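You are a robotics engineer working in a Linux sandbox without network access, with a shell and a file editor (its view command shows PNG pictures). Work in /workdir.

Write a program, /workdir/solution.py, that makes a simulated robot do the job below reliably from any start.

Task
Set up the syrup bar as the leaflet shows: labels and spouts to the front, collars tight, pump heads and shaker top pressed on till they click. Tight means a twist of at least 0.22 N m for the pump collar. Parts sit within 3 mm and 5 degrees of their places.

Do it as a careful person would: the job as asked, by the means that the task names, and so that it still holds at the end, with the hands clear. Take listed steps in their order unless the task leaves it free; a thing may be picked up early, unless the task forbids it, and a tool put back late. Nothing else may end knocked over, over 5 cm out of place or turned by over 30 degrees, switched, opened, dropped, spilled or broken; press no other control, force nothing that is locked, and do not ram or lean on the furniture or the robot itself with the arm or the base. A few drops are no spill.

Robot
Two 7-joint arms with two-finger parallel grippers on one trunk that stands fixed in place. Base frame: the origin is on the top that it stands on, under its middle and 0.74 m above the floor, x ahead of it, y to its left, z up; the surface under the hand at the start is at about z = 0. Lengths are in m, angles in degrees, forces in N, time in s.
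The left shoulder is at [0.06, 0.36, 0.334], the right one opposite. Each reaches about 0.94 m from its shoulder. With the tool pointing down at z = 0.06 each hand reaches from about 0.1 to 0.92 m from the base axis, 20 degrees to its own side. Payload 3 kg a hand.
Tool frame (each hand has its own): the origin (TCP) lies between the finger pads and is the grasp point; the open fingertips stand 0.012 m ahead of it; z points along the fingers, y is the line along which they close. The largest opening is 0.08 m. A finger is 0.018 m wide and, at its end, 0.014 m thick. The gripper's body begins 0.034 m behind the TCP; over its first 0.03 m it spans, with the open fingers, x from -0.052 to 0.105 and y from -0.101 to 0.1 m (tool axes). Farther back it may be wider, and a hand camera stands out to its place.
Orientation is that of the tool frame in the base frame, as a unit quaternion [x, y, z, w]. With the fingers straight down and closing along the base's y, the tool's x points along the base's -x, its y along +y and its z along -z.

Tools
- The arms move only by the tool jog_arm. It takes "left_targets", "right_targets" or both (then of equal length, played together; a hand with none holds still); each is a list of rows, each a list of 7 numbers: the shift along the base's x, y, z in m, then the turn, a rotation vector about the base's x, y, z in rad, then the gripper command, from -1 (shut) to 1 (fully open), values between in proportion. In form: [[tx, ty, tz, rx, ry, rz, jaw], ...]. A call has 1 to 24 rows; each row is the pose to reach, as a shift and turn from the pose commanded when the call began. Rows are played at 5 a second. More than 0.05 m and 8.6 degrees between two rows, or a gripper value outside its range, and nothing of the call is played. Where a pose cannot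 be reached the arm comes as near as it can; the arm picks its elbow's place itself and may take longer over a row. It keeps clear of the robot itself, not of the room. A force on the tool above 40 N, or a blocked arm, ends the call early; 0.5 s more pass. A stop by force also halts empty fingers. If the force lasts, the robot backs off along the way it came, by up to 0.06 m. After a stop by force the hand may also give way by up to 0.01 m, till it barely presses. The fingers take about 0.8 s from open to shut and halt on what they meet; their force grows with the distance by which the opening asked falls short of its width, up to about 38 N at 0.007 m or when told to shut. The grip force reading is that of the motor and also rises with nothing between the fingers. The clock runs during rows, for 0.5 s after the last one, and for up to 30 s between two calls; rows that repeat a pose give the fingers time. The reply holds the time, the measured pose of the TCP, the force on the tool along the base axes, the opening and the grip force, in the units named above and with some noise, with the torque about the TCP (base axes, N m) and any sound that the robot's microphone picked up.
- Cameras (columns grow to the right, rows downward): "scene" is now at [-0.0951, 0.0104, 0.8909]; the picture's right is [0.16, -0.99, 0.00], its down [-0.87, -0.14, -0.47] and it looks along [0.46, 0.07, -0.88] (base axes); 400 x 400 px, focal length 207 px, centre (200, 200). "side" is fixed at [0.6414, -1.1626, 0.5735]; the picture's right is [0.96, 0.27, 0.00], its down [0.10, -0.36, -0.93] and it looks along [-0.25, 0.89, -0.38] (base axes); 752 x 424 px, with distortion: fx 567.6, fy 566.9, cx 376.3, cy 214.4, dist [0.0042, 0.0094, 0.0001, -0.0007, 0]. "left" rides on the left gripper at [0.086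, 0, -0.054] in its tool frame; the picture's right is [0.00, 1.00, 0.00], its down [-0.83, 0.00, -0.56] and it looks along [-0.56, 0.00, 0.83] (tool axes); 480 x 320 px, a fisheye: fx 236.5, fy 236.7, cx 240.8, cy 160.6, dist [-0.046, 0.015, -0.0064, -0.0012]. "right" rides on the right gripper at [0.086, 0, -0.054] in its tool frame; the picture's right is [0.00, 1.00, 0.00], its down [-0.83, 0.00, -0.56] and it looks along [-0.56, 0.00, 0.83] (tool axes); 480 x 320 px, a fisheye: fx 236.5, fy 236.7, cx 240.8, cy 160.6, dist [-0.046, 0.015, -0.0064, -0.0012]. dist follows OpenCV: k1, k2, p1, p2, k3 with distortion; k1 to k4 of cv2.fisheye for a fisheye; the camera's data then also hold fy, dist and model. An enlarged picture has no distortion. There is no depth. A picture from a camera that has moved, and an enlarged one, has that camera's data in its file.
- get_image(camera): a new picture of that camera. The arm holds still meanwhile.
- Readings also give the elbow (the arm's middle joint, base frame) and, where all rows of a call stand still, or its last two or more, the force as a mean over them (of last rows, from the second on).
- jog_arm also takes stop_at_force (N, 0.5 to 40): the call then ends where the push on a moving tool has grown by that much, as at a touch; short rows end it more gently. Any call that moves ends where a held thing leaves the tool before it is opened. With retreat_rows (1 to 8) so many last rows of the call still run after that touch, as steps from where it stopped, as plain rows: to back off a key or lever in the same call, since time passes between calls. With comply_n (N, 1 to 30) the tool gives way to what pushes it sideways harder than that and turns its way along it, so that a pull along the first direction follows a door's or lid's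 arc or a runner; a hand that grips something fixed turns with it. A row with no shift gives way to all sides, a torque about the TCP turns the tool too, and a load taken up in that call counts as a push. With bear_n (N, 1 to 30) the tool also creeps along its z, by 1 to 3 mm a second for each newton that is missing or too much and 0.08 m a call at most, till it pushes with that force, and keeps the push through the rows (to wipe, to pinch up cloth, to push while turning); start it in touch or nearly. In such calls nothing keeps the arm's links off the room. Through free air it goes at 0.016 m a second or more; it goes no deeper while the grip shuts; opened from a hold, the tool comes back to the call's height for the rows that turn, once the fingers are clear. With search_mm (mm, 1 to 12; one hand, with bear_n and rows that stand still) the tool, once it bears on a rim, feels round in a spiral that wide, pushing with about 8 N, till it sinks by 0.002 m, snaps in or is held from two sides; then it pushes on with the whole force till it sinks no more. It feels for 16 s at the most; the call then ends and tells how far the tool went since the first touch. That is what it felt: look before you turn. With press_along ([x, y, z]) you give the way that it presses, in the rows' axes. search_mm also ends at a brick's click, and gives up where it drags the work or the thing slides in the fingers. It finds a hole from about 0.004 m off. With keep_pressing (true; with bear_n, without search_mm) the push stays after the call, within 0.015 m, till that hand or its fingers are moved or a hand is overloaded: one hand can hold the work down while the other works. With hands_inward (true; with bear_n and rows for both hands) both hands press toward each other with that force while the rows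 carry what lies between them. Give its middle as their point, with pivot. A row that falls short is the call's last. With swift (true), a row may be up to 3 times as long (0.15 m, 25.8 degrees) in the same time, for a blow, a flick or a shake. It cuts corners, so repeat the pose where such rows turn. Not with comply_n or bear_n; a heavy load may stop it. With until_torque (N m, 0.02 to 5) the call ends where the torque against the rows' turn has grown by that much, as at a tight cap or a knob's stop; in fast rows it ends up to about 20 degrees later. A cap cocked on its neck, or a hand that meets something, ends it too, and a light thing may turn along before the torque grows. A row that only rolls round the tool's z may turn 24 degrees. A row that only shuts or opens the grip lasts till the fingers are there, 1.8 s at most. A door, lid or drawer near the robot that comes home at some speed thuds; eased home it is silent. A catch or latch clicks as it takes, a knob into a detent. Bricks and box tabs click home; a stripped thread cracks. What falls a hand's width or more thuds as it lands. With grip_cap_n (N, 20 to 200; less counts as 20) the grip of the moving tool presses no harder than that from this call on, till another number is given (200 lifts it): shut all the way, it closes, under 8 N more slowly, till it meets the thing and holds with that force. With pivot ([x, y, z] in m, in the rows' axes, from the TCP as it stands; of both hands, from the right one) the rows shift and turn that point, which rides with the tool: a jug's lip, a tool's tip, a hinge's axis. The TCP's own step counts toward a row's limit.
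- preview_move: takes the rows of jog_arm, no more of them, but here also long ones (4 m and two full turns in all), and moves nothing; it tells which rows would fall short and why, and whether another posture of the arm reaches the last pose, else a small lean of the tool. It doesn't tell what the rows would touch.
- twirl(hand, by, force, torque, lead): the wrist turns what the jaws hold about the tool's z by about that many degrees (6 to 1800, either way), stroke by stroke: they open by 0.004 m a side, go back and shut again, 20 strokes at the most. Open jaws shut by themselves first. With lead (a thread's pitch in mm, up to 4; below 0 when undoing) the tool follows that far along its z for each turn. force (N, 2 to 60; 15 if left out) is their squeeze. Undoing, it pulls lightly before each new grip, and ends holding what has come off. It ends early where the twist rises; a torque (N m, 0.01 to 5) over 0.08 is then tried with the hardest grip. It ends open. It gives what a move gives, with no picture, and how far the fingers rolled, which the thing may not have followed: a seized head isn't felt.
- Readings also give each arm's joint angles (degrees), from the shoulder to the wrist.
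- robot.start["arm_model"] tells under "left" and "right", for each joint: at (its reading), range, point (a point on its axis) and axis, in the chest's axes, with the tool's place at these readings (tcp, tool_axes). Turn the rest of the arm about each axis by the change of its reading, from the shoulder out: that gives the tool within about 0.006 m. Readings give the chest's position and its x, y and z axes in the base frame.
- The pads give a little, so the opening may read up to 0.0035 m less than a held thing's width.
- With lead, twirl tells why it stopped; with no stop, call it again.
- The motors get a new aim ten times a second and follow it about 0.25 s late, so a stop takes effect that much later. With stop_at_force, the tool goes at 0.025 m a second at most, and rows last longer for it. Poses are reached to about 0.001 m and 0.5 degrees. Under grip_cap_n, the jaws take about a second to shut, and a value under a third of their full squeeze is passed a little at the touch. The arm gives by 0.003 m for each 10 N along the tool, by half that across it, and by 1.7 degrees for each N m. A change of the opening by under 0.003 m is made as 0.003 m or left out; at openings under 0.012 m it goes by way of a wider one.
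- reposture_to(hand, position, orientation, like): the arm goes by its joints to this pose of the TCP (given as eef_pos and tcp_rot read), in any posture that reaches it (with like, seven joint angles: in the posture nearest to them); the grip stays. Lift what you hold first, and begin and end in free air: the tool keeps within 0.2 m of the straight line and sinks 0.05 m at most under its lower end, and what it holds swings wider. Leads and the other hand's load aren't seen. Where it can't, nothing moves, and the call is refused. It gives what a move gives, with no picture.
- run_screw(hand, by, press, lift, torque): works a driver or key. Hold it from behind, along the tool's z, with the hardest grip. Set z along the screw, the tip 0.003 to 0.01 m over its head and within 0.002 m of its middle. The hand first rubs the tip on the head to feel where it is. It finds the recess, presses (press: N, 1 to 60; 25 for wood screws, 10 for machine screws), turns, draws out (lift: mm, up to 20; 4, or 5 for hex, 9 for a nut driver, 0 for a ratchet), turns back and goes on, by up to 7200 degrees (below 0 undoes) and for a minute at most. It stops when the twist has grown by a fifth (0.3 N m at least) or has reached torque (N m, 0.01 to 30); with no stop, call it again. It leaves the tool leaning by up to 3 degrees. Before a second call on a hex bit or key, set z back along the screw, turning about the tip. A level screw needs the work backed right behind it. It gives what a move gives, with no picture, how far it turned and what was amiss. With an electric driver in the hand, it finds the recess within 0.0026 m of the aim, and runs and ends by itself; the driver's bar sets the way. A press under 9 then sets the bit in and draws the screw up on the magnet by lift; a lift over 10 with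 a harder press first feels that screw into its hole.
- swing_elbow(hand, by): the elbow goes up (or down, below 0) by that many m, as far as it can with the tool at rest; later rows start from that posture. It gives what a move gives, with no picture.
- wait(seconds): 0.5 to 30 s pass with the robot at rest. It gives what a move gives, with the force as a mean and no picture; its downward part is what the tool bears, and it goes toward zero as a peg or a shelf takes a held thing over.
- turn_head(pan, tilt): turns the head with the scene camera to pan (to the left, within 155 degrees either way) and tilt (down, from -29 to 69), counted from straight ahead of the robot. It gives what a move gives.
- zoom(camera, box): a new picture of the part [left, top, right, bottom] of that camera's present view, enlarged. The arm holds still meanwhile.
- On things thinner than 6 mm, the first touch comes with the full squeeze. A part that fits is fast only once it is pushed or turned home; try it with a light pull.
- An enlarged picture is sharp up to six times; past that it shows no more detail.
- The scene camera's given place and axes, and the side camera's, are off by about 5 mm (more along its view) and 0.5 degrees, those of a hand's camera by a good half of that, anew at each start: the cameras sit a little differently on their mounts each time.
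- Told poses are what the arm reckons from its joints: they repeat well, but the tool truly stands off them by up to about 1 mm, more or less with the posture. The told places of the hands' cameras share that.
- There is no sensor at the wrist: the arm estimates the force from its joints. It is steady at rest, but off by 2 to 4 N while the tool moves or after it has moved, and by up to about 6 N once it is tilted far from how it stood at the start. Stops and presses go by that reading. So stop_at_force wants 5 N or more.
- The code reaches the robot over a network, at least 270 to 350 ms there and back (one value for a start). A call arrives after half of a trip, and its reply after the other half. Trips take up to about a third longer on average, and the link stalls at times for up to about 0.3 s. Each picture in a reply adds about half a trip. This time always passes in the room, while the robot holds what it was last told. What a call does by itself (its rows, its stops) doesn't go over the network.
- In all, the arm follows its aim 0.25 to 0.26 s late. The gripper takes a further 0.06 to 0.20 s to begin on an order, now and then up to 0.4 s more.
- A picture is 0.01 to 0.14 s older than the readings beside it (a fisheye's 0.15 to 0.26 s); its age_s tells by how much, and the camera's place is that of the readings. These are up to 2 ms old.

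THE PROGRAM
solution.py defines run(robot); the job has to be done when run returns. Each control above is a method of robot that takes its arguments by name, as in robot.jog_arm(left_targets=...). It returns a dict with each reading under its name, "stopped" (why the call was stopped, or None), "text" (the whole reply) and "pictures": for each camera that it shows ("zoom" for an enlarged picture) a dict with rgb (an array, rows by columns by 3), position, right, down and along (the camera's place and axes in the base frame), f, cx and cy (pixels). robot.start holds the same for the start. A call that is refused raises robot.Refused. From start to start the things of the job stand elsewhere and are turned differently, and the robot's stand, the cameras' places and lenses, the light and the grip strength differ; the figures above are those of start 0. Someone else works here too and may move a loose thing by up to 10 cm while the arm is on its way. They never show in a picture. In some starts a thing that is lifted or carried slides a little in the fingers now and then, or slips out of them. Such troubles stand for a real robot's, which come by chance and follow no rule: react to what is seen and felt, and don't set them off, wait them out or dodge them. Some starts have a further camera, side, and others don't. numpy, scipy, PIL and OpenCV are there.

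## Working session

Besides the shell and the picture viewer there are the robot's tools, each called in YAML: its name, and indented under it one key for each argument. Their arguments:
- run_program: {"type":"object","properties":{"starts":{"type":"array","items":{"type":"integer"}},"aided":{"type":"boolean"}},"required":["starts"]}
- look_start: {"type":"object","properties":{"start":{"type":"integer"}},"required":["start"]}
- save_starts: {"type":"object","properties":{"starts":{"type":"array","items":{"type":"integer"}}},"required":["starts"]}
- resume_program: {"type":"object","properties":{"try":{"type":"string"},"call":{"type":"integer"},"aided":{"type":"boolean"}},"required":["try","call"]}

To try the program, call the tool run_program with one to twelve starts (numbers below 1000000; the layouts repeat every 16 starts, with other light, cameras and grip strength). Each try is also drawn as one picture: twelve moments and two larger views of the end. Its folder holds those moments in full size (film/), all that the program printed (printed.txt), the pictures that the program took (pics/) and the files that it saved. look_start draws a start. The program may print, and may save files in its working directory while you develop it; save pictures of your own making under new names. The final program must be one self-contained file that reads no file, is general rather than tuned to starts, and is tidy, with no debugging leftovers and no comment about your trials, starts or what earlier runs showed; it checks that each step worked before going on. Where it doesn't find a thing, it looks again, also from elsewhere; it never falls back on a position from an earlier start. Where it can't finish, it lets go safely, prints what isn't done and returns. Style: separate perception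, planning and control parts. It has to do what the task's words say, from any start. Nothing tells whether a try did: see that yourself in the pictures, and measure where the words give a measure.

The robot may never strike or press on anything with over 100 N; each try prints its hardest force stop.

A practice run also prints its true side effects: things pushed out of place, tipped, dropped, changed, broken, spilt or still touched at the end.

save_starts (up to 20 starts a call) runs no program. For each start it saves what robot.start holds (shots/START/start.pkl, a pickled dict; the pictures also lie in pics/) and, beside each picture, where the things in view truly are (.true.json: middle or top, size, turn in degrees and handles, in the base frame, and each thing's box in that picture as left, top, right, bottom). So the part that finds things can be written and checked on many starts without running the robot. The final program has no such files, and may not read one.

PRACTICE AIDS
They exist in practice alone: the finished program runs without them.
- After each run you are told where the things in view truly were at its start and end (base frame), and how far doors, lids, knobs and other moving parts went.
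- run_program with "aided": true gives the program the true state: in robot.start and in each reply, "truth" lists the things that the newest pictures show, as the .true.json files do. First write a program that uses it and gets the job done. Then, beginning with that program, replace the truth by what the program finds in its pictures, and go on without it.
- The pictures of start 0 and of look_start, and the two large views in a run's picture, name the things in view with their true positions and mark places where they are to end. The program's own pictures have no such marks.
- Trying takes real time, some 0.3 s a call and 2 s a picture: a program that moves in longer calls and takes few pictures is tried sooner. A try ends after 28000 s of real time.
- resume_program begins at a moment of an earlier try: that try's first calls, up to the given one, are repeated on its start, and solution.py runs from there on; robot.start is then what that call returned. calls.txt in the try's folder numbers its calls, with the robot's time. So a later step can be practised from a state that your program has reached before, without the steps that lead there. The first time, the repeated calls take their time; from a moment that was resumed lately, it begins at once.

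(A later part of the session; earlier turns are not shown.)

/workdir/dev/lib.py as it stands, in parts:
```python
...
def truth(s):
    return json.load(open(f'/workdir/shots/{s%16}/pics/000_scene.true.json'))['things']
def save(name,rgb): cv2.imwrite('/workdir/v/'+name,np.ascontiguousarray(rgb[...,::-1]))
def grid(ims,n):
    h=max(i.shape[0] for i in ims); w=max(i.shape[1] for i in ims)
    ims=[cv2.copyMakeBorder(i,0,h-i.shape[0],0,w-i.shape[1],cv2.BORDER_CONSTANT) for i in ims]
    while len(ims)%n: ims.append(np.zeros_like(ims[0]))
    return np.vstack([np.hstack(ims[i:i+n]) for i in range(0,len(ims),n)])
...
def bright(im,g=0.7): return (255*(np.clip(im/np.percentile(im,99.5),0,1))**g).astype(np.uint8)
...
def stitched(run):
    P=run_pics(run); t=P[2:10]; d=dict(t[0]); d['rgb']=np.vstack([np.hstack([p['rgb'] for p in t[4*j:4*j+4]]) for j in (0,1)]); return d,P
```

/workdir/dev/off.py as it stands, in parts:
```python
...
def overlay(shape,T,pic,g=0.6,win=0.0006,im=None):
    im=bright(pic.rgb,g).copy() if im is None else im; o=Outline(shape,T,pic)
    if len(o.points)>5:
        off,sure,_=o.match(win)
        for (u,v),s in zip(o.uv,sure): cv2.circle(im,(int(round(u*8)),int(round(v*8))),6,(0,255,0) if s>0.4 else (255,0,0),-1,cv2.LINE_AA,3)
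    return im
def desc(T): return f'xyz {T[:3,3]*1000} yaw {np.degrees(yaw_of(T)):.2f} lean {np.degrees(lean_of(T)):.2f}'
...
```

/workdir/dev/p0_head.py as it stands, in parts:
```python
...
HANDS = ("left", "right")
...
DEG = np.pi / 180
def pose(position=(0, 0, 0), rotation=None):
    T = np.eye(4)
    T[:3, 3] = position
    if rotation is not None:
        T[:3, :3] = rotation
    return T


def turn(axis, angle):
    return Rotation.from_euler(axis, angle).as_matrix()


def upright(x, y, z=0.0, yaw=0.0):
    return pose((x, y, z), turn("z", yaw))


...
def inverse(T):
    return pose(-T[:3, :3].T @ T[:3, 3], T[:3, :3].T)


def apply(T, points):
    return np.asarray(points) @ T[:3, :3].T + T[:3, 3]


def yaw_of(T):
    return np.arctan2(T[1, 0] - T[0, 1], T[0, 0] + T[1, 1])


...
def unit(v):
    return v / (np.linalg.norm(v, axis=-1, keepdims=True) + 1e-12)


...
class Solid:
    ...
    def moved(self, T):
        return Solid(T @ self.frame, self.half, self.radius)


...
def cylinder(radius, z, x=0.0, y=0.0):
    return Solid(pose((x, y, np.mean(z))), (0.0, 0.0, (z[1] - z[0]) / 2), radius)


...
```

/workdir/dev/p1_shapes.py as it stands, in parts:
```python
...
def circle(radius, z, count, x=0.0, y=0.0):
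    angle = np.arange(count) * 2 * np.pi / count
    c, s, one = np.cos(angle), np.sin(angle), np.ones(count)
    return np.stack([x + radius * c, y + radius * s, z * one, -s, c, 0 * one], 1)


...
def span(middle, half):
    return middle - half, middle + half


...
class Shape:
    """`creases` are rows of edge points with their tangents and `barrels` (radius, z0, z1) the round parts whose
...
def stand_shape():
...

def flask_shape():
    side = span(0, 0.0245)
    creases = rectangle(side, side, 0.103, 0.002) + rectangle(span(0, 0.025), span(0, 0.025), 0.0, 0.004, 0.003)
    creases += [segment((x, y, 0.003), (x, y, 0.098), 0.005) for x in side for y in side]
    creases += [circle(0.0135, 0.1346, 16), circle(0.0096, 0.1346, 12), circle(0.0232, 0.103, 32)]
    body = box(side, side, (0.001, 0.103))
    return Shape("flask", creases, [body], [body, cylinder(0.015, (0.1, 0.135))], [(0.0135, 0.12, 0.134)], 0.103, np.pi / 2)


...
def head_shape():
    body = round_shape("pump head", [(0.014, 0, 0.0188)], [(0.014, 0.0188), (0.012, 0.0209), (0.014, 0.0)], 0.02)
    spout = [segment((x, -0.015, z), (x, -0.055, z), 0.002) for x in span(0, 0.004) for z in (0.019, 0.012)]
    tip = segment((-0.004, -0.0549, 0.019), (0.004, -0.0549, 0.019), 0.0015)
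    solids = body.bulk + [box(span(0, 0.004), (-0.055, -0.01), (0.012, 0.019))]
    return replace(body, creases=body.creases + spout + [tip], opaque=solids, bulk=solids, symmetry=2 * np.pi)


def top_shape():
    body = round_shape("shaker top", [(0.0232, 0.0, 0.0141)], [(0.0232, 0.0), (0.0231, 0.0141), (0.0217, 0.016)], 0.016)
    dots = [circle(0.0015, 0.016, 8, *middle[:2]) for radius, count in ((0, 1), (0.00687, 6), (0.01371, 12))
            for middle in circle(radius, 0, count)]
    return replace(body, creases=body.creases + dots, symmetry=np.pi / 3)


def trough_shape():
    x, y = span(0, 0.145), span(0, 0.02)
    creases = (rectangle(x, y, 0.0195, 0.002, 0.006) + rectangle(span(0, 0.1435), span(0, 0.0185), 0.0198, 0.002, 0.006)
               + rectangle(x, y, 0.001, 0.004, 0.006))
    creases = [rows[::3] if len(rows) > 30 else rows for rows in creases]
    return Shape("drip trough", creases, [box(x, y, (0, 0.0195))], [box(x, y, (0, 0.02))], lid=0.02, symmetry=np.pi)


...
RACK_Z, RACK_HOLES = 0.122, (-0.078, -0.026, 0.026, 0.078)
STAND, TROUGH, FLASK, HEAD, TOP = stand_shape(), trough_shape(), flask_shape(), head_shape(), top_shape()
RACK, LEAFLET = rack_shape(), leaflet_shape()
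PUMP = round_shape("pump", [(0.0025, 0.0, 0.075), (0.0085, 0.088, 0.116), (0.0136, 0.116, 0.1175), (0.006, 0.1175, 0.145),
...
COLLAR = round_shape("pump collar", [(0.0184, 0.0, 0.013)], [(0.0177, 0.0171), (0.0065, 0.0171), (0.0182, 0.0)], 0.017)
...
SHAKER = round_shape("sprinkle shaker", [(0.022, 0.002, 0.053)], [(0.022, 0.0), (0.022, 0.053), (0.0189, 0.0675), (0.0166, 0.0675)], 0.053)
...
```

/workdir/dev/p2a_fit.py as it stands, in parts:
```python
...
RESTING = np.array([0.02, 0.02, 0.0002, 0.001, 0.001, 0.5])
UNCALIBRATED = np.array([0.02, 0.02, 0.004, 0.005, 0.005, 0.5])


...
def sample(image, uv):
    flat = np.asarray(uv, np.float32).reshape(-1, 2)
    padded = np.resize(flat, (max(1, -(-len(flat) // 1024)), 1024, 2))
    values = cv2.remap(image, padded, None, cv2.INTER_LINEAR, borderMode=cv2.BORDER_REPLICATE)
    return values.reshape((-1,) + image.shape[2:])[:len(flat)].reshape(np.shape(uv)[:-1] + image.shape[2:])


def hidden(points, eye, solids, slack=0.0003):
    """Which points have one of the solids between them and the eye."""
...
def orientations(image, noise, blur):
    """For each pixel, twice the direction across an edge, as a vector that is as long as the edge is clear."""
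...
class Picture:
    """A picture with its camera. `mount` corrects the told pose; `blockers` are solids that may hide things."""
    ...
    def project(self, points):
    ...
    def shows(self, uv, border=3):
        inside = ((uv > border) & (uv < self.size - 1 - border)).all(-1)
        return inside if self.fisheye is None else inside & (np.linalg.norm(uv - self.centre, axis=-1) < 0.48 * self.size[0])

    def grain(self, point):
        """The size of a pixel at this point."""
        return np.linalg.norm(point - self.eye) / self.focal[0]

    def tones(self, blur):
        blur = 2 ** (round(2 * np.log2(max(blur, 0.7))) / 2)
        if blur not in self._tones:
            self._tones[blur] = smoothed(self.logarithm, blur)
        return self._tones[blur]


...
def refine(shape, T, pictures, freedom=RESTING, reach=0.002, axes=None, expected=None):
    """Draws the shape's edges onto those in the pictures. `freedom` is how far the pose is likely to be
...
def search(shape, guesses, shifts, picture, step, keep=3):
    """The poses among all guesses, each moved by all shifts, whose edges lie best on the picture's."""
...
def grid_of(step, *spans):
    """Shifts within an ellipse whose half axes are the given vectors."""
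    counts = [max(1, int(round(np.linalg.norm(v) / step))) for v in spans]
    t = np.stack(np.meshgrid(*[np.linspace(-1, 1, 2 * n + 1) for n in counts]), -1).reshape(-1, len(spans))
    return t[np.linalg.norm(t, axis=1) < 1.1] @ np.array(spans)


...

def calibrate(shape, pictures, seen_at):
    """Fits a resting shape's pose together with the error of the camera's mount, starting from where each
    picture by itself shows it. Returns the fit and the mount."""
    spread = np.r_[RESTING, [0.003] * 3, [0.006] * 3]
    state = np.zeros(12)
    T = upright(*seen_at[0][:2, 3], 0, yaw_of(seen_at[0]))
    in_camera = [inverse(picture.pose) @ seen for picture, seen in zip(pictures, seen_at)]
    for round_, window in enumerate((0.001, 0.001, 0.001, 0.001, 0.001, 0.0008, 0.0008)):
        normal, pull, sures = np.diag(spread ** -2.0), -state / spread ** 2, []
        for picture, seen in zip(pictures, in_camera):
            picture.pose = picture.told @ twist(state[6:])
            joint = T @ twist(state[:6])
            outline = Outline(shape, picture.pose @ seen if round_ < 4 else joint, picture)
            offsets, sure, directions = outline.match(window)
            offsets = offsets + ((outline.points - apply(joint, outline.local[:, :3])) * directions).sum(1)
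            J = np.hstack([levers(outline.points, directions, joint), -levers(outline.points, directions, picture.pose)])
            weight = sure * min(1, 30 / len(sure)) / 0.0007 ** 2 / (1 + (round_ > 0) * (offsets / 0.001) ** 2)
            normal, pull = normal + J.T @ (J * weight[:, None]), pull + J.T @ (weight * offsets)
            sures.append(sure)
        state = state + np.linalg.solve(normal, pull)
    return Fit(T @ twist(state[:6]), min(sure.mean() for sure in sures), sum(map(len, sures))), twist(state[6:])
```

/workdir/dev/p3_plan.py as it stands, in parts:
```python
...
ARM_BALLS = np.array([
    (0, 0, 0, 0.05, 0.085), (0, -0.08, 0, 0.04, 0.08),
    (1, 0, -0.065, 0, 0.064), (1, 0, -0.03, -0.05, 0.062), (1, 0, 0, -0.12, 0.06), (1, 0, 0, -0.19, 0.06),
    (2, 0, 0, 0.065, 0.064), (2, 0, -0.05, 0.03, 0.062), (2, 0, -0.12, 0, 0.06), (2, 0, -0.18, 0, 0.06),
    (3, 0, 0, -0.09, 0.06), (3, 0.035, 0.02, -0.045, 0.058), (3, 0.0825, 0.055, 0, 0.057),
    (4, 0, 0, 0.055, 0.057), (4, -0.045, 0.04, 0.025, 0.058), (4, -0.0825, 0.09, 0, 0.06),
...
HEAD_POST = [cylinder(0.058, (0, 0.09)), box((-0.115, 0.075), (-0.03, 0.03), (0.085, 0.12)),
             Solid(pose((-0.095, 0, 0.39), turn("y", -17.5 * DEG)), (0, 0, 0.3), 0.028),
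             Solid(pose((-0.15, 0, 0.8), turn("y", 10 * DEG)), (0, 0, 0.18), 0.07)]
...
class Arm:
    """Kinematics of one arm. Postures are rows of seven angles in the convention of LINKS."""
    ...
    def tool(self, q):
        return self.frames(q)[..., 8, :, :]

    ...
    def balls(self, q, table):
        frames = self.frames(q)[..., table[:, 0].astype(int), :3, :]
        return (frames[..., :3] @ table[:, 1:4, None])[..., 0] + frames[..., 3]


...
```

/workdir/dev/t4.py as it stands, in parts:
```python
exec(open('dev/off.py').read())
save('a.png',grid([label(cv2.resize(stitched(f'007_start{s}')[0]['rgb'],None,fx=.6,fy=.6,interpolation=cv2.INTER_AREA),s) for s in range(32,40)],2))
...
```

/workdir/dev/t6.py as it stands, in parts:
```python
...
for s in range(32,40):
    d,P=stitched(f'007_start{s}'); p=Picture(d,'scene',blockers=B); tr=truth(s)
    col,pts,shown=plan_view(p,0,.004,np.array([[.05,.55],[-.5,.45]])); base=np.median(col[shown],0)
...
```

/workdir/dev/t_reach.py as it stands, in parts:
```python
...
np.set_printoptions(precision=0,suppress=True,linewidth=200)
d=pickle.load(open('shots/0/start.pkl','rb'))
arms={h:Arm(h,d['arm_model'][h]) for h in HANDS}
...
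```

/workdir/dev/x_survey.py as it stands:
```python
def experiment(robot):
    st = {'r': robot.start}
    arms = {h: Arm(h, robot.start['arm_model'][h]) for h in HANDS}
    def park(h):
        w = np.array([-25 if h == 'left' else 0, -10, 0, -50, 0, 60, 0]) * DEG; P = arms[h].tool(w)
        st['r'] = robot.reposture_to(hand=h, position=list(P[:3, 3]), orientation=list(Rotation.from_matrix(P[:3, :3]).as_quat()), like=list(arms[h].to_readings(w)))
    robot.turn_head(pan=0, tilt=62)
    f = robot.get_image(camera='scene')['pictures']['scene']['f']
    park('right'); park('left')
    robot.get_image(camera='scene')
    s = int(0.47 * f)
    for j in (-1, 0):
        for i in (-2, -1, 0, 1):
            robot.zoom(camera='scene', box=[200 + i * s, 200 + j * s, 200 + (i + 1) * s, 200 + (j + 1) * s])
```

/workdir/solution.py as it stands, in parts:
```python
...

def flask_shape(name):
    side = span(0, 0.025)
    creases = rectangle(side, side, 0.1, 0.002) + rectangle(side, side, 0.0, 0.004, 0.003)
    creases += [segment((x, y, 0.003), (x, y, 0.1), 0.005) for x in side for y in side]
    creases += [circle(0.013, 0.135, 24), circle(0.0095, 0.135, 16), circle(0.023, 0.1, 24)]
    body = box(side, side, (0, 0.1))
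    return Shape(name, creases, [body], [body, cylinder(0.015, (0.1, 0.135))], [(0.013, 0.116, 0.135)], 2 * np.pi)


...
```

```bash
cd /workdir; export OMP_NUM_THREADS=1 OPENBLAS_NUM_THREADS=1; python3 - <<'E'
s=open('dev/p1_shapes.py').read()
s=s.replace('''STAND, TROUGH, FLASK, HEAD, TOP = stand_shape(), trough_shape(), flask_shape(), head_shape(), top_shape()
''','''STAND, TROUGH, HEAD, TOP = stand_shape(), trough_shape(), head_shape(), top_shape()
FLASKS = [flask_shape(flavour + " flask") for flavour in ("cake batter", "chocolate", "raspberry", "mint")]
''').replace('def flask_shape():','def flask_shape(name):').replace('Shape("flask", creases','Shape(name, creases')
open('dev/p1_shapes.py','w').write(s)
s=open('dev/p2a_fit.py').read()
s=s.replace('''def calibrate(shape, pictures, seen_at):
    """Fits a resting shape's pose together with the error of the camera's mount, starting from where each
    picture by itself shows it. Returns the fit and the mount."""
    spread = np.r_[RESTING, [0.003] * 3, [0.006] * 3]
    state = np.zeros(12)
    T = upright(*seen_at[0][:2, 3], 0, yaw_of(seen_at[0]))
''','''def calibrate(shape, pictures, seen_at, known=None):
    """Fits a resting shape's pose, unless it is `known`, together with the error of the camera's mount, starting
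    from where each picture by itself shows it. Returns the fit and the mount."""
    spread = np.r_[RESTING if known is None else [0.0003] * 6, [0.003] * 3, [0.006] * 3]
    state = np.zeros(12)
    T = upright(*seen_at[0][:2, 3], 0, yaw_of(seen_at[0])) if known is None else known
''')
s=s.replace("            weight = sure * min(1, 30 / len(sure)) / 0.0007 ** 2 / (1 + (round_ > 0) * (offsets / 0.001) ** 2)\n","            weight = sure * min(1, 30 / len(sure)) / 0.0007 ** 2 / (1 + (round_ > 1) * (offsets / 0.001) ** 2)\n")
s=s.replace('''def calibrate(''','''def locate_in_hand(shape, T, tool, picture):
    """The best fit of a shape held near T. It may have slid along the pads, and turned about the line between them."""
    pitches = np.linspace(-1, 1, 2 * int(np.linalg.norm(T[:3, 3] - tool[:3, 3]) / 0.02 + shape.radius / 0.012) + 3) * 10 * DEG
    yaws = np.linspace(-1, 1, 7) * 9 * DEG if shape in (HEAD, *FLASKS) else [0.0]
    guesses = [tool @ pose(rotation=turn("y", pitch)) @ inverse(tool) @ T @ upright(0, 0, 0, yaw) for pitch in pitches for yaw in yaws]
    starts = [T] + search(shape, guesses, grid_of(0.0008, 0.007 * tool[:3, 0], 0.007 * tool[:3, 2]), picture, 0.0008)
    return max((refine(shape, start, [picture], IN_HAND, 0.0015, tool, T) for start in starts), key=lambda fit: fit.support)


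def calibrate(''')
s=s.replace("UNCALIBRATED = np.array([0.02, 0.02, 0.004, 0.005, 0.005, 0.5])","UNCALIBRATED = np.array([0.02, 0.02, 0.004, 0.005, 0.005, 0.5])\nIN_HAND = np.array([0.003, 0.001, 0.002, 0.01, 0.06, 0.1])")
open('dev/p2a_fit.py','w').write(s)
E
cat > dev/p2b_find.py <<'E'


# ======================================================================================================
# Perception, part 2: finding the things on the table
# ======================================================================================================

WHOLE_AREA = np.array([[-0.02, 0.78], [-0.85, 0.85]])


@dataclass
class Paint:
    """The tint that a thing shows at the points `core`: its brightness, redness and blueness against the table's."""
    core: np.ndarray
    tint: tuple
    spread: tuple

    def likeness(self, colours, table):
        c = colours - table
        tints = np.stack([c.mean(-1), c[..., 0] - c[..., 1], c[..., 2] - c[..., 1]], -1)
        return np.exp(-0.5 * (((tints - self.tint) / self.spread) ** 2).sum(-1)).astype(np.float32)


def lattice(xs, ys, zs):
    return np.stack(np.meshgrid(xs, ys, zs), -1).reshape(-1, 3)


def rings(z, *radii):
    return np.vstack([circle(radius, z, 12)[:, :3] for radius in radii])


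FLASK_CORE = lattice((-0.02, 0.02), (-0.02, 0.02), (0.04, 0.06, 0.08, 0.09, 0.1))
PAINTS = {
    STAND: Paint(lattice(np.linspace(-0.18, 0.18, 12), (-0.05, 0, 0.05), [0.03]), (-0.8, 0, 0.1), (0.35, 0.17, 0.14)),
    RACK: Paint(lattice((-0.1, -0.052, 0, 0.052, 0.1), (-0.015, 0, 0.015), [RACK_Z]), (-0.1, 0.12, -0.17), (0.3, 0.08, 0.08)),
    TROUGH: Paint(lattice(np.linspace(-0.13, 0.13, 9), (-0.01, 0, 0.01), [0.02]), (0.1, -0.07, 0.13), (0.45, 0.12, 0.09)),
    FLASKS[0]: Paint(FLASK_CORE, (0.05, 0, -0.2), (0.3, 0.07, 0.08)),
    FLASKS[1]: Paint(FLASK_CORE, (-0.86, 0.11, 0.02), (0.35, 0.12, 0.1)),
    FLASKS[2]: Paint(FLASK_CORE, (-0.72, 0.6, 0.15), (0.35, 0.22, 0.12)),
    FLASKS[3]: Paint(FLASK_CORE, (-0.5, -0.45, -0.32), (0.35, 0.2, 0.17)),
    SHAKER: Paint(rings(0.053, 0.006, 0.012, 0.018), (-0.07, 0.23, 0.14), (0.3, 0.12, 0.08)),
    HEAD: Paint(rings(0.02, 0.007), (-0.75, -0.1, 0.17), (0.35, 0.12, 0.1)),
    COLLAR: Paint(rings(0.017, 0.012), (-0.15, 0.12, -0.54), (0.45, 0.15, 0.2)),
    TOP: Paint(rings(0.016, 0.01, 0.018), (0.1, -0.08, 0.14), (0.6, 0.15, 0.12)),
}


def plan_view(picture, z, step, area):
    """The picture's colours on a level grid at height z, the grid's points, and which of them it shows."""
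    x, y = (np.arange(low, high, step) for low, high in area)
    points = np.stack([*np.meshgrid(x, y), np.full((len(y), len(x)), z)], -1)
    uv = picture.project(points)
    coarse = points[::4, ::4]
    covered = hidden(coarse.reshape(-1, 3), picture.eye, picture.blockers).reshape(coarse.shape[:2])
    shown = picture.shows(uv) & ~np.repeat(np.repeat(covered, 4, 0), 4, 1)[:len(y), :len(x)]
    blur = 0.4 * step / picture.grain(points.mean((0, 1)))
    return sample(picture.tones(blur)[0], uv), points, shown


def table_colour(picture, area):
    colours, _, shown = plan_view(picture, 0, 0.004, area)
    return np.median(colours[shown] if shown.any() else colours.reshape(-1, 3), axis=0)


def table_edges(picture, table):
    """The table's area, from where its colour ends at the sides and from the dark gap at its far edge."""
    colours, points, shown = plan_view(picture, 0, 0.004, np.array([[0.3, 0.92], [-1.0, 1.0]]))
    x, y = points[0, :, 0], points[:, 0, 1]
    plain = Paint(None, (-0.1, 0, 0), (0.45, 0.12, 0.15)).likeness(colours, table) > 0.25
    share = (plain & shown)[:, x < 0.75].sum(1) / shown[:, x < 0.75].sum(1).clip(1)
    left = y[(y > 0.42) & ((ndimage.maximum_filter1d(share, 15, origin=-7) < 0.2) | (y == y[-1]))][0]
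    brightness = np.median(colours[(y > left - 1.0) & (y < left)].mean(-1), axis=0)
    far = x[x > 0.7][np.gradient(brightness)[x > 0.7].argmin()]
    return np.array([[WHOLE_AREA[0, 0], far], [WHOLE_AREA[1, 0], left]])


def lid_matches(shape, picture, area, table, count):
    """Upright poses within the area at which the picture's edges and colours look most like the shape's lid."""
    step = max(np.clip(shape.radius / 30, 0.0008, 0.003), picture.grain(np.r_[area.mean(1), 0]))
    half = int(shape.radius / step) + 1
    colours, points, shown = plan_view(picture, shape.lid, step, area + [-half * step, half * step])
    if shown.sum() < 100:
        return []
    image = cv2.GaussianBlur(colours, (0, 0), 0.6)
    noise = np.median(np.linalg.norm(np.diff(image, axis=1), axis=-1)[shown[:, 1:]]) + 0.004
    likeness = PAINTS[shape].likeness(cv2.GaussianBlur(colours, (0, 0), 0.0015 / step), table)
    layers = cv2.GaussianBlur(np.dstack([orientations(image, noise, 1), likeness]) * shown[..., None], (0, 0), 0.6)
    rows = np.vstack(shape.creases)
    rows = rows[np.abs(rows[:, 2] - shape.lid) < 0.0025]
    places, along, core = (v[:, 0] + 1j * v[:, 1] for v in (rows, rows[:, 3:], PAINTS[shape].core))
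    best, best_yaw = np.full(shown.shape, -1, np.float32), np.zeros(shown.shape)
    for yaw in np.linspace(0, shape.symmetry, int(shape.symmetry * half / 2.5) + 1, endpoint=False):
        spin = np.exp(1j * yaw)
        template = np.zeros((2 * half + 1, 2 * half + 1, 3), np.float32)
        for layer, (where, weights) in enumerate(((places, -((along * spin) ** 2).real), (places, -((along * spin) ** 2).imag), (core, 0.5))):
            cells = tuple(np.round(v / step).astype(int) + half for v in ((where * spin).imag, (where * spin).real))
            np.add.at(template[..., layer], cells, weights / len(where))
        score = np.pad(cv2.matchTemplate(layers, template, cv2.TM_CCORR), half, constant_values=-1)
        best_yaw[score > best], best = yaw, np.maximum(best, score)
    found = []
    while len(found) < count and best.max() > 0.25:
        cell = np.unravel_index(best.argmax(), best.shape)
        found.append(upright(*points[cell][:2], 0, best_yaw[cell]))
        cv2.circle(best, (int(cell[1]), int(cell[0])), int(min(1.5 * shape.radius, 0.035) / step), -1, -1)
    return found


def spot(shape, picture, area, count):
    """Up to `count` sightings (score, pose) of the shape standing within the area, the surest first."""
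    table, paint, found = table_colour(picture, area), PAINTS[shape], []
    points_in_full = sum(map(len, shape.creases))
    for T in lid_matches(shape, picture, area, table, count + 3):
        fits = [refine(shape, T @ upright(0, 0, 0, yaw), [picture], reach=0.004) for yaw in ((0, np.pi) if shape is STAND else (0,))]
        fit = max(fits, key=lambda fit: fit.support)
        colour = np.median(sample(picture.tones(1)[0], picture.project(apply(fit.pose, paint.core))), axis=0)
        score = fit.support * paint.likeness(colour, table) ** 0.35 * min(1, fit.count / (0.45 * points_in_full))
        found.append((score, fit.pose))
    return sorted(found, key=lambda sighting: -sighting[0])


def spot_leaflet(picture, area):
    middle = np.array([0.56, area[1, 1] - 0.65, 0])
    guesses = [upright(*middle, yaw) for yaw in np.arange(-115, -64, 2.5) * DEG]
    starts = search(LEAFLET, guesses, grid_of(0.006, (0.16, 0, 0), (0, 0.35, 0)), picture, 0.006)
    return max((refine(LEAFLET, start, [picture], reach=0.01) for start in starts), key=lambda fit: fit.support)


def label_signs(T, picture):
    """For each face of a flask that the picture shows well (by quarter turns from its front): how much it looks printed."""
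    x, z = np.arange(-0.019, 0.019, 0.0004), np.arange(0.034, 0.073, 0.0004)
    signs = {}
    for quarter in range(4):
        face = T @ upright(0, 0, 0, quarter * np.pi / 2)
        points = apply(face, lattice(x, [-0.025], z)).reshape(len(x), len(z), 3)
        uv, probes = picture.project(points), points[::12, ::12].reshape(-1, 3)
        facing = unit(picture.eye - points.mean((0, 1))) @ -face[:3, 1]
        if facing > 0.27 and picture.shows(uv).all() and hidden(probes, picture.eye, picture.blockers).mean() < 0.3:
            grey = sample(picture.tones(0.7)[0], uv).mean(-1)
            strokes = np.percentile(cv2.morphologyEx(grey, cv2.MORPH_BLACKHAT, np.ones((7, 1))), 80, axis=0)
            lines = [strokes[np.abs(z - height) < 0.002].mean() for height in (0.0537, 0.0684)]
            gaps = [strokes[np.abs(z - height) < 0.002].mean() for height in (0.046, 0.061)]
            signs[quarter] = np.sqrt(np.prod(np.maximum(np.array(lines) - max(gaps), 0)))
    return signs
E
cat > dev/t5.py <<'E'
exec(open('dev/off.py').read())
def robot_blockers(run):
    st=pickle.load(open('shots/0/start.pkl','rb')); out=list(HEAD_POST[:2])
    for h in HANDS:
        a=Arm(h,st['arm_model'][h]); q=np.array([-25 if h=='left' else 0,-10,0,-50,0,60,0])*DEG
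        for c,r in zip(a.balls(q,ARM_BALLS),ARM_BALLS[:,4]): out.append(cylinder(r,span(c[2],0.6*r),*c[:2]))
    return out
if __name__=='__main__':
  B=robot_blockers(0); ims=[]
  for s in map(int,sys.argv[1:]):
    d,P=stitched(f'007_start{s}'); p=Picture(d,'scene',blockers=B); im=bright(p.rgb).copy(); t=time.time()
    area=table_edges(p,table_colour(p,np.array([[.1,.5],[-.45,.4]]))); f=spot_leaflet(p,area); print(s,area.ravel(),round(truth(s)[0]['centre'][1]+.65,3),desc(f.pose),round(f.support,2))
    overlay(LEAFLET,f.pose,p,im=im,win=.002); p.blockers+=[b.moved(f.pose) for b in LEAFLET.bulk[:1]]; line=''
    for sh,n in [(STAND,1),(RACK,1)]+[(F,1) for F in FLASKS]+[(SHAKER,1),(TROUGH,1),(COLLAR,4),(HEAD,4),(TOP,1)]:
        L=spot(sh,p,area,n); line+=f' | {sh.name.split()[-1 if "pump" in sh.name or "top" in sh.name else 0][:5]} '+' '.join(f'{a:.2f}' for a,T in L[:n+1])
        for a,T in L[:n]:
            if a>0.4: overlay(sh,T,p,im=im,win=0.0015); p.blockers+=[b.moved(T) for b in sh.opaque]
    print(line,round(time.time()-t)); ims.append(im)
  save('a.png',grid(ims[:2],1))
E
(python3 dev/t5.py 36 37 38 39 > v/o1.txt &) ; python3 dev/t5.py 33 34 32 35; sleep 3; cat v/o1.txt
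```

```text
33 [-0.02  0.78 -0.85  0.5 ] 0.493 xyz [ 532.81 -108.18   -0.01] yaw -92.86 lean 0.01 0.6
 | stand 0.62 0.43 | rack 0.83 0.58 | cake 0.52 0.02 | choco 0.66 0.36 | raspb 0.62 0.22 | mint 0.63 0.14 | sprin 0.42 0.11 | drip 0.50 0.37 | colla 0.81 0.71 0.57 0.29 0.19 | head 0.75 0.74 0.70 0.65 0.34 | top 0.72 0.24 48
34 [-0.02  0.78 -0.85  0.82] 0.797 xyz [575.6  106.42   0.08] yaw -83.85 lean 0.01 0.63
 | stand 0.47 0.44 | rack 0.84 0.63 | cake 0.47 0.15 | choco 0.41 0.39 | raspb 0.66 0.45 | mint 0.63 0.38 | sprin 0.09 0.00 | drip 0.61 0.44 | colla 0.85 0.84 0.84 0.81 0.18 | head 0.78 0.73 0.62 0.49 0.37 | top 0.79 0.24 56
32 [-0.02  0.79 -0.85  0.68] 0.686 xyz [568.97  17.37   0.12] yaw -93.74 lean 0.01 0.74
 | stand 0.45 0.32 | rack 0.64 0.55 | cake 0.72 0.30 | choco 0.65 0.29 | raspb 0.61 0.38 | mint 0.70 0.12 | sprin 0.44 0.35 | drip 0.54 0.41 | colla 0.80 0.80 0.79 0.20 0.04 | head 0.84 0.82 0.80 0.74 0.40 | top 0.63 0.33 48
35 [-0.02  0.78 -0.85  0.51] 0.496 xyz [520.74 -76.95  -0.01] yaw -83.53 lean 0.01 0.63
 | stand 0.48 0.46 | rack 0.82 0.59 | cake 0.63 0.04 | choco 0.77 0.36 | raspb 0.75 0.46 | mint 0.68 0.11 | sprin 0.61 0.12 | drip 0.47 0.46 | colla 0.84 0.80 0.40 0.06 0.02 | head 0.84 0.81 0.79 0.78 0.40 | top 0.73 0.36 40
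36 [-0.02  0.77 -0.85  0.61] 0.59 xyz [540.01  -6.13   0.01] yaw -90.17 lean 0.01 0.61
 | stand 0.64 0.45 | rack 0.75 0.61 | cake 0.56 0.19 | choco 0.68 0.37 | raspb 0.66 0.29 | mint 0.68 0.29 | sprin 0.57 0.34 | drip 0.55 0.41 | colla 0.79 0.78 0.12 0.03 0.02 | head 0.80 0.79 0.75 0.70 0.45 | top 0.75 0.26 45
37 [-0.02  0.79 -0.85  0.61] 0.6 xyz [565.14 -69.18  -0.03] yaw -89.98 lean 0.00 0.65
 | stand 0.60 0.44 | rack 0.86 0.62 | cake 0.63 0.22 | choco 0.33 0.32 | raspb 0.62 0.38 | mint 0.58 0.04 | sprin 0.57 0.43 | drip 0.44 0.39 | colla 0.86 0.85 0.79 0.03 0.02 | head 0.77 0.74 0.73 0.72 0.37 | top 0.76 0.32 44
38 [-0.02  0.78 -0.85  0.61] 0.639 xyz [ 564.13 -133.47   -0.15] yaw -88.27 lean 0.02 0.78
 | stand 0.59 0.45 | rack 0.68 0.57 | cake 0.68 0.23 | choco 0.64 0.33 | raspb 0.56 0.17 | mint 0.63 0.26 | sprin 0.58 0.11 | drip 0.39 0.38 | colla 0.91 0.77 0.25 0.02 | head 0.89 0.85 0.83 0.81 0.42 | top 0.81 0.27 48
39 [-0.02  0.78 -0.85  0.8 ] 0.81 xyz [568.87 130.73  -0.01] yaw -90.21 lean 0.01 0.56
 | stand 0.67 0.55 | rack 0.51 0.39 | cake 0.70 0.37 | choco 0.54 0.40 | raspb 0.60 0.09 | mint 0.18 0.03 | sprin 0.11 0.00 | drip 0.59 0.42 | colla 0.88 0.85 0.85 0.84 0.05 | head 0.86 0.83 0.83 0.38 0.37 | top 0.81 0.34 49
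```

View /workdir/v/a.png

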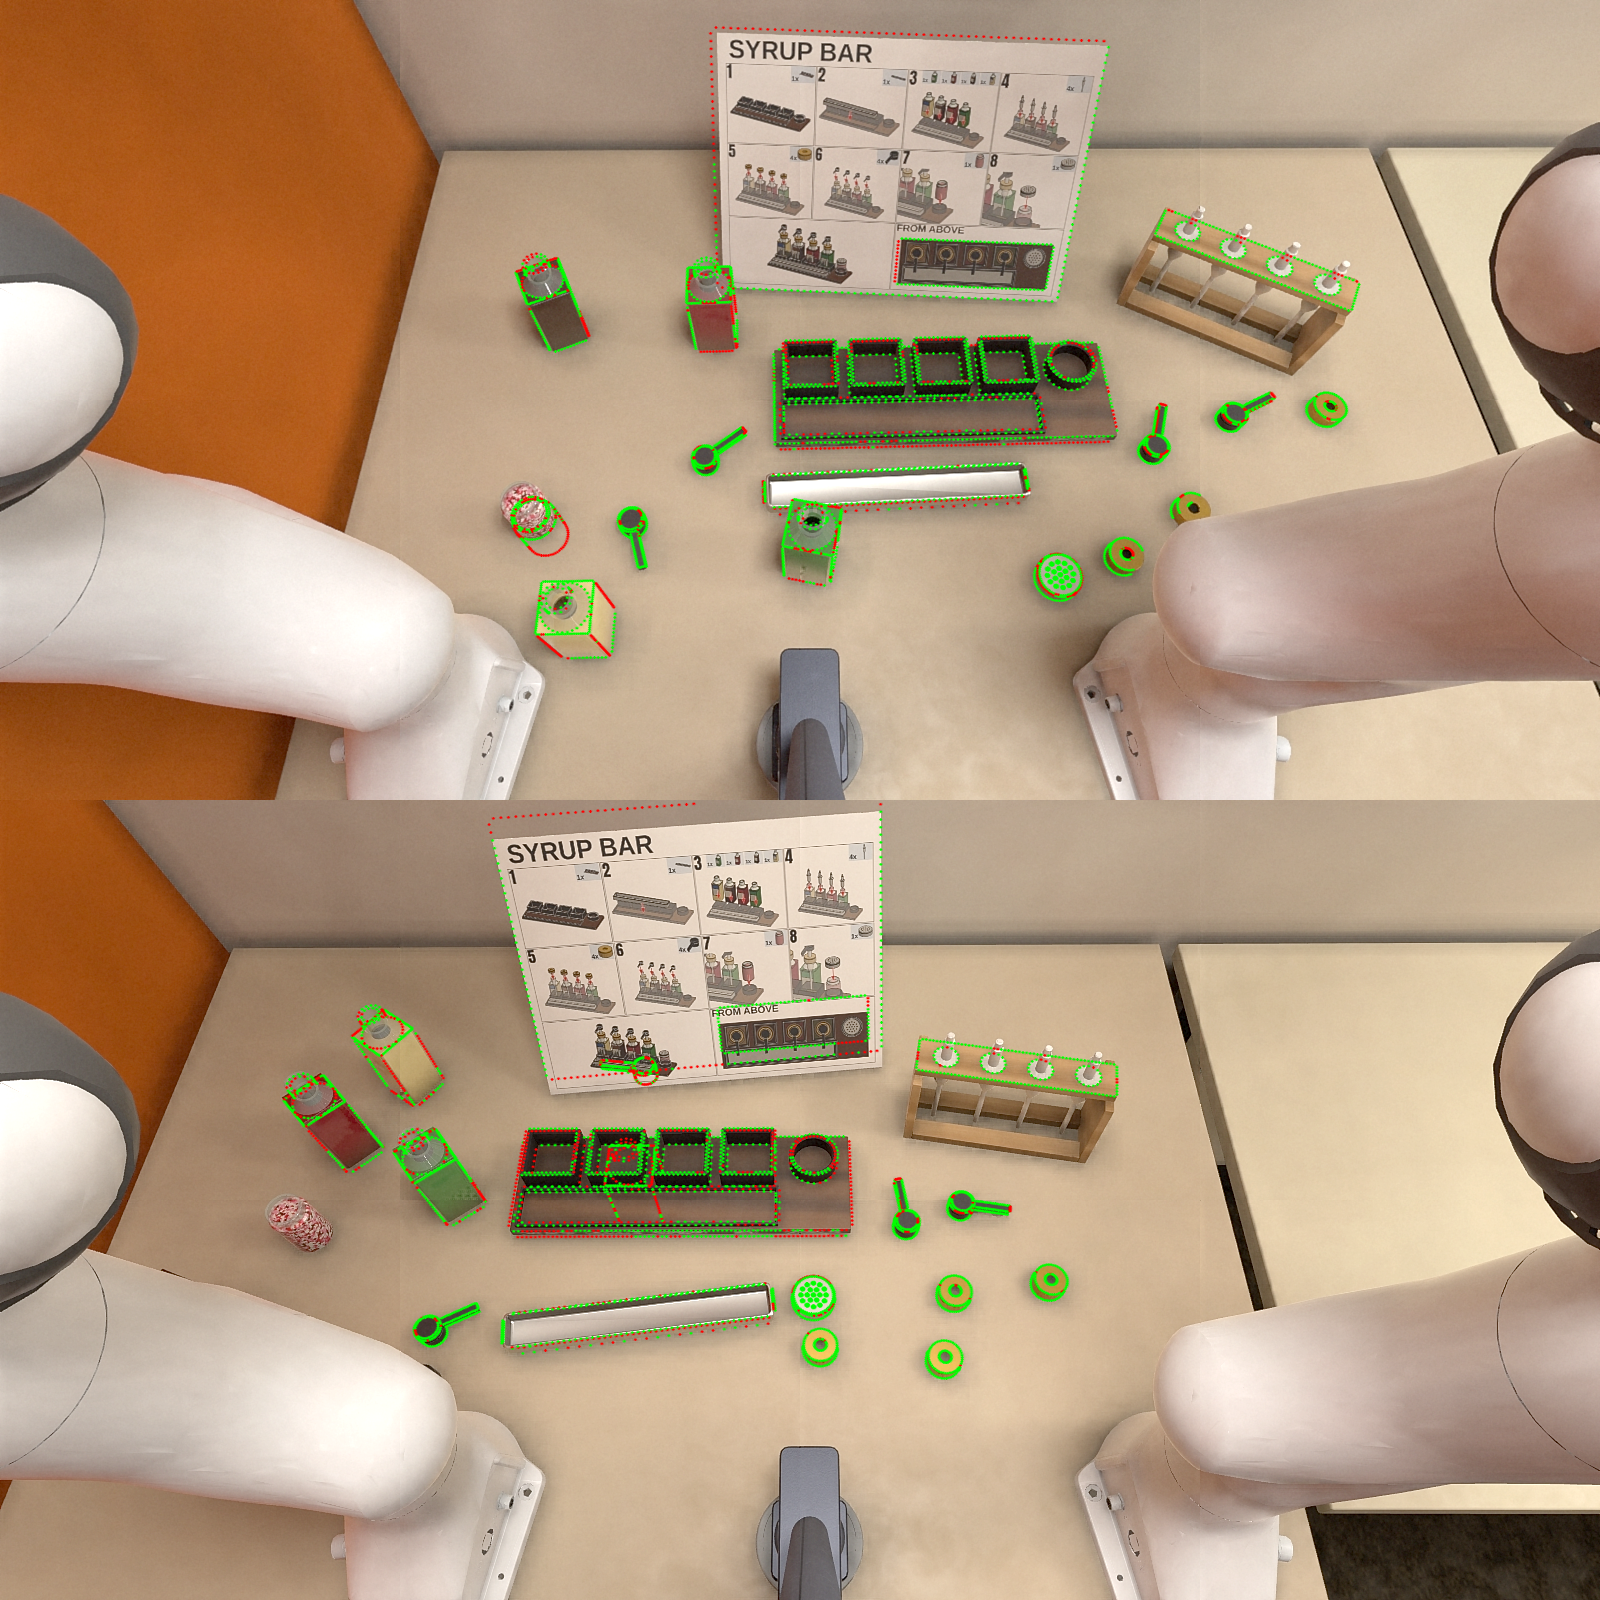

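```bash
cd /workdir; export OMP_NUM_THREADS=1 OPENBLAS_NUM_THREADS=1; cp v/a.png v/b.png; python3 -m cProfile -s tottime dev/t5.py 39 | head -22 | cut -c1-150
```

```text
39 [-0.02  0.78 -0.85  0.8 ] 0.81 xyz [568.87 130.73  -0.01] yaw -90.21 lean 0.01 0.56
 | stand 0.67 0.55 | rack 0.51 0.39 | cake 0.70 0.37 | choco 0.54 0.40 | raspb 0.60 0.09 | mint 0.18 0.03 | sprin 0.11 0.00 | drip 0.59 0.42 | colla 0
         1846044 function calls (1829828 primitive calls) in 48.729 seconds

   Ordered by: internal time

   ncalls  tottime  percall  cumtime  percall filename:lineno(function)
      445   25.380    0.057   25.380    0.057 {matchTemplate}
   179263    9.562    0.000    9.562    0.000 {method 'reduce' of 'numpy.ufunc' objects}
     1008    5.028    0.005   14.332    0.014 <string>:277(hidden)
    85089    1.173    0.000    1.186    0.000 <string>:47(apply)
     2963    1.157    0.000    1.159    0.000 <string>:331(project)
       11    0.709    0.064   38.641    3.513 <string>:582(lid_matches)
       62    0.553    0.009    0.964    0.016 <string>:523(likeness)
      566    0.408    0.001    0.408    0.001 {remap}
      471    0.328    0.001    1.123    0.002 <string>:374(match)
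        1    0.253    0.253    1.951    1.951 <string>:436(search)
       37    0.209    0.006    0.209    0.006 {GaussianBlur}
    42600    0.207    0.000    0.437    0.000 <string>:43(inverse)
      516    0.192    0.000    0.523    0.001 <string>:340(shows)
      650    0.186    0.000    0.188    0.000 shape_base.py:380(stack)
      445    0.130    0.000    0.139    0.000 _arraypad_impl.py:85(_pad_simple)
```

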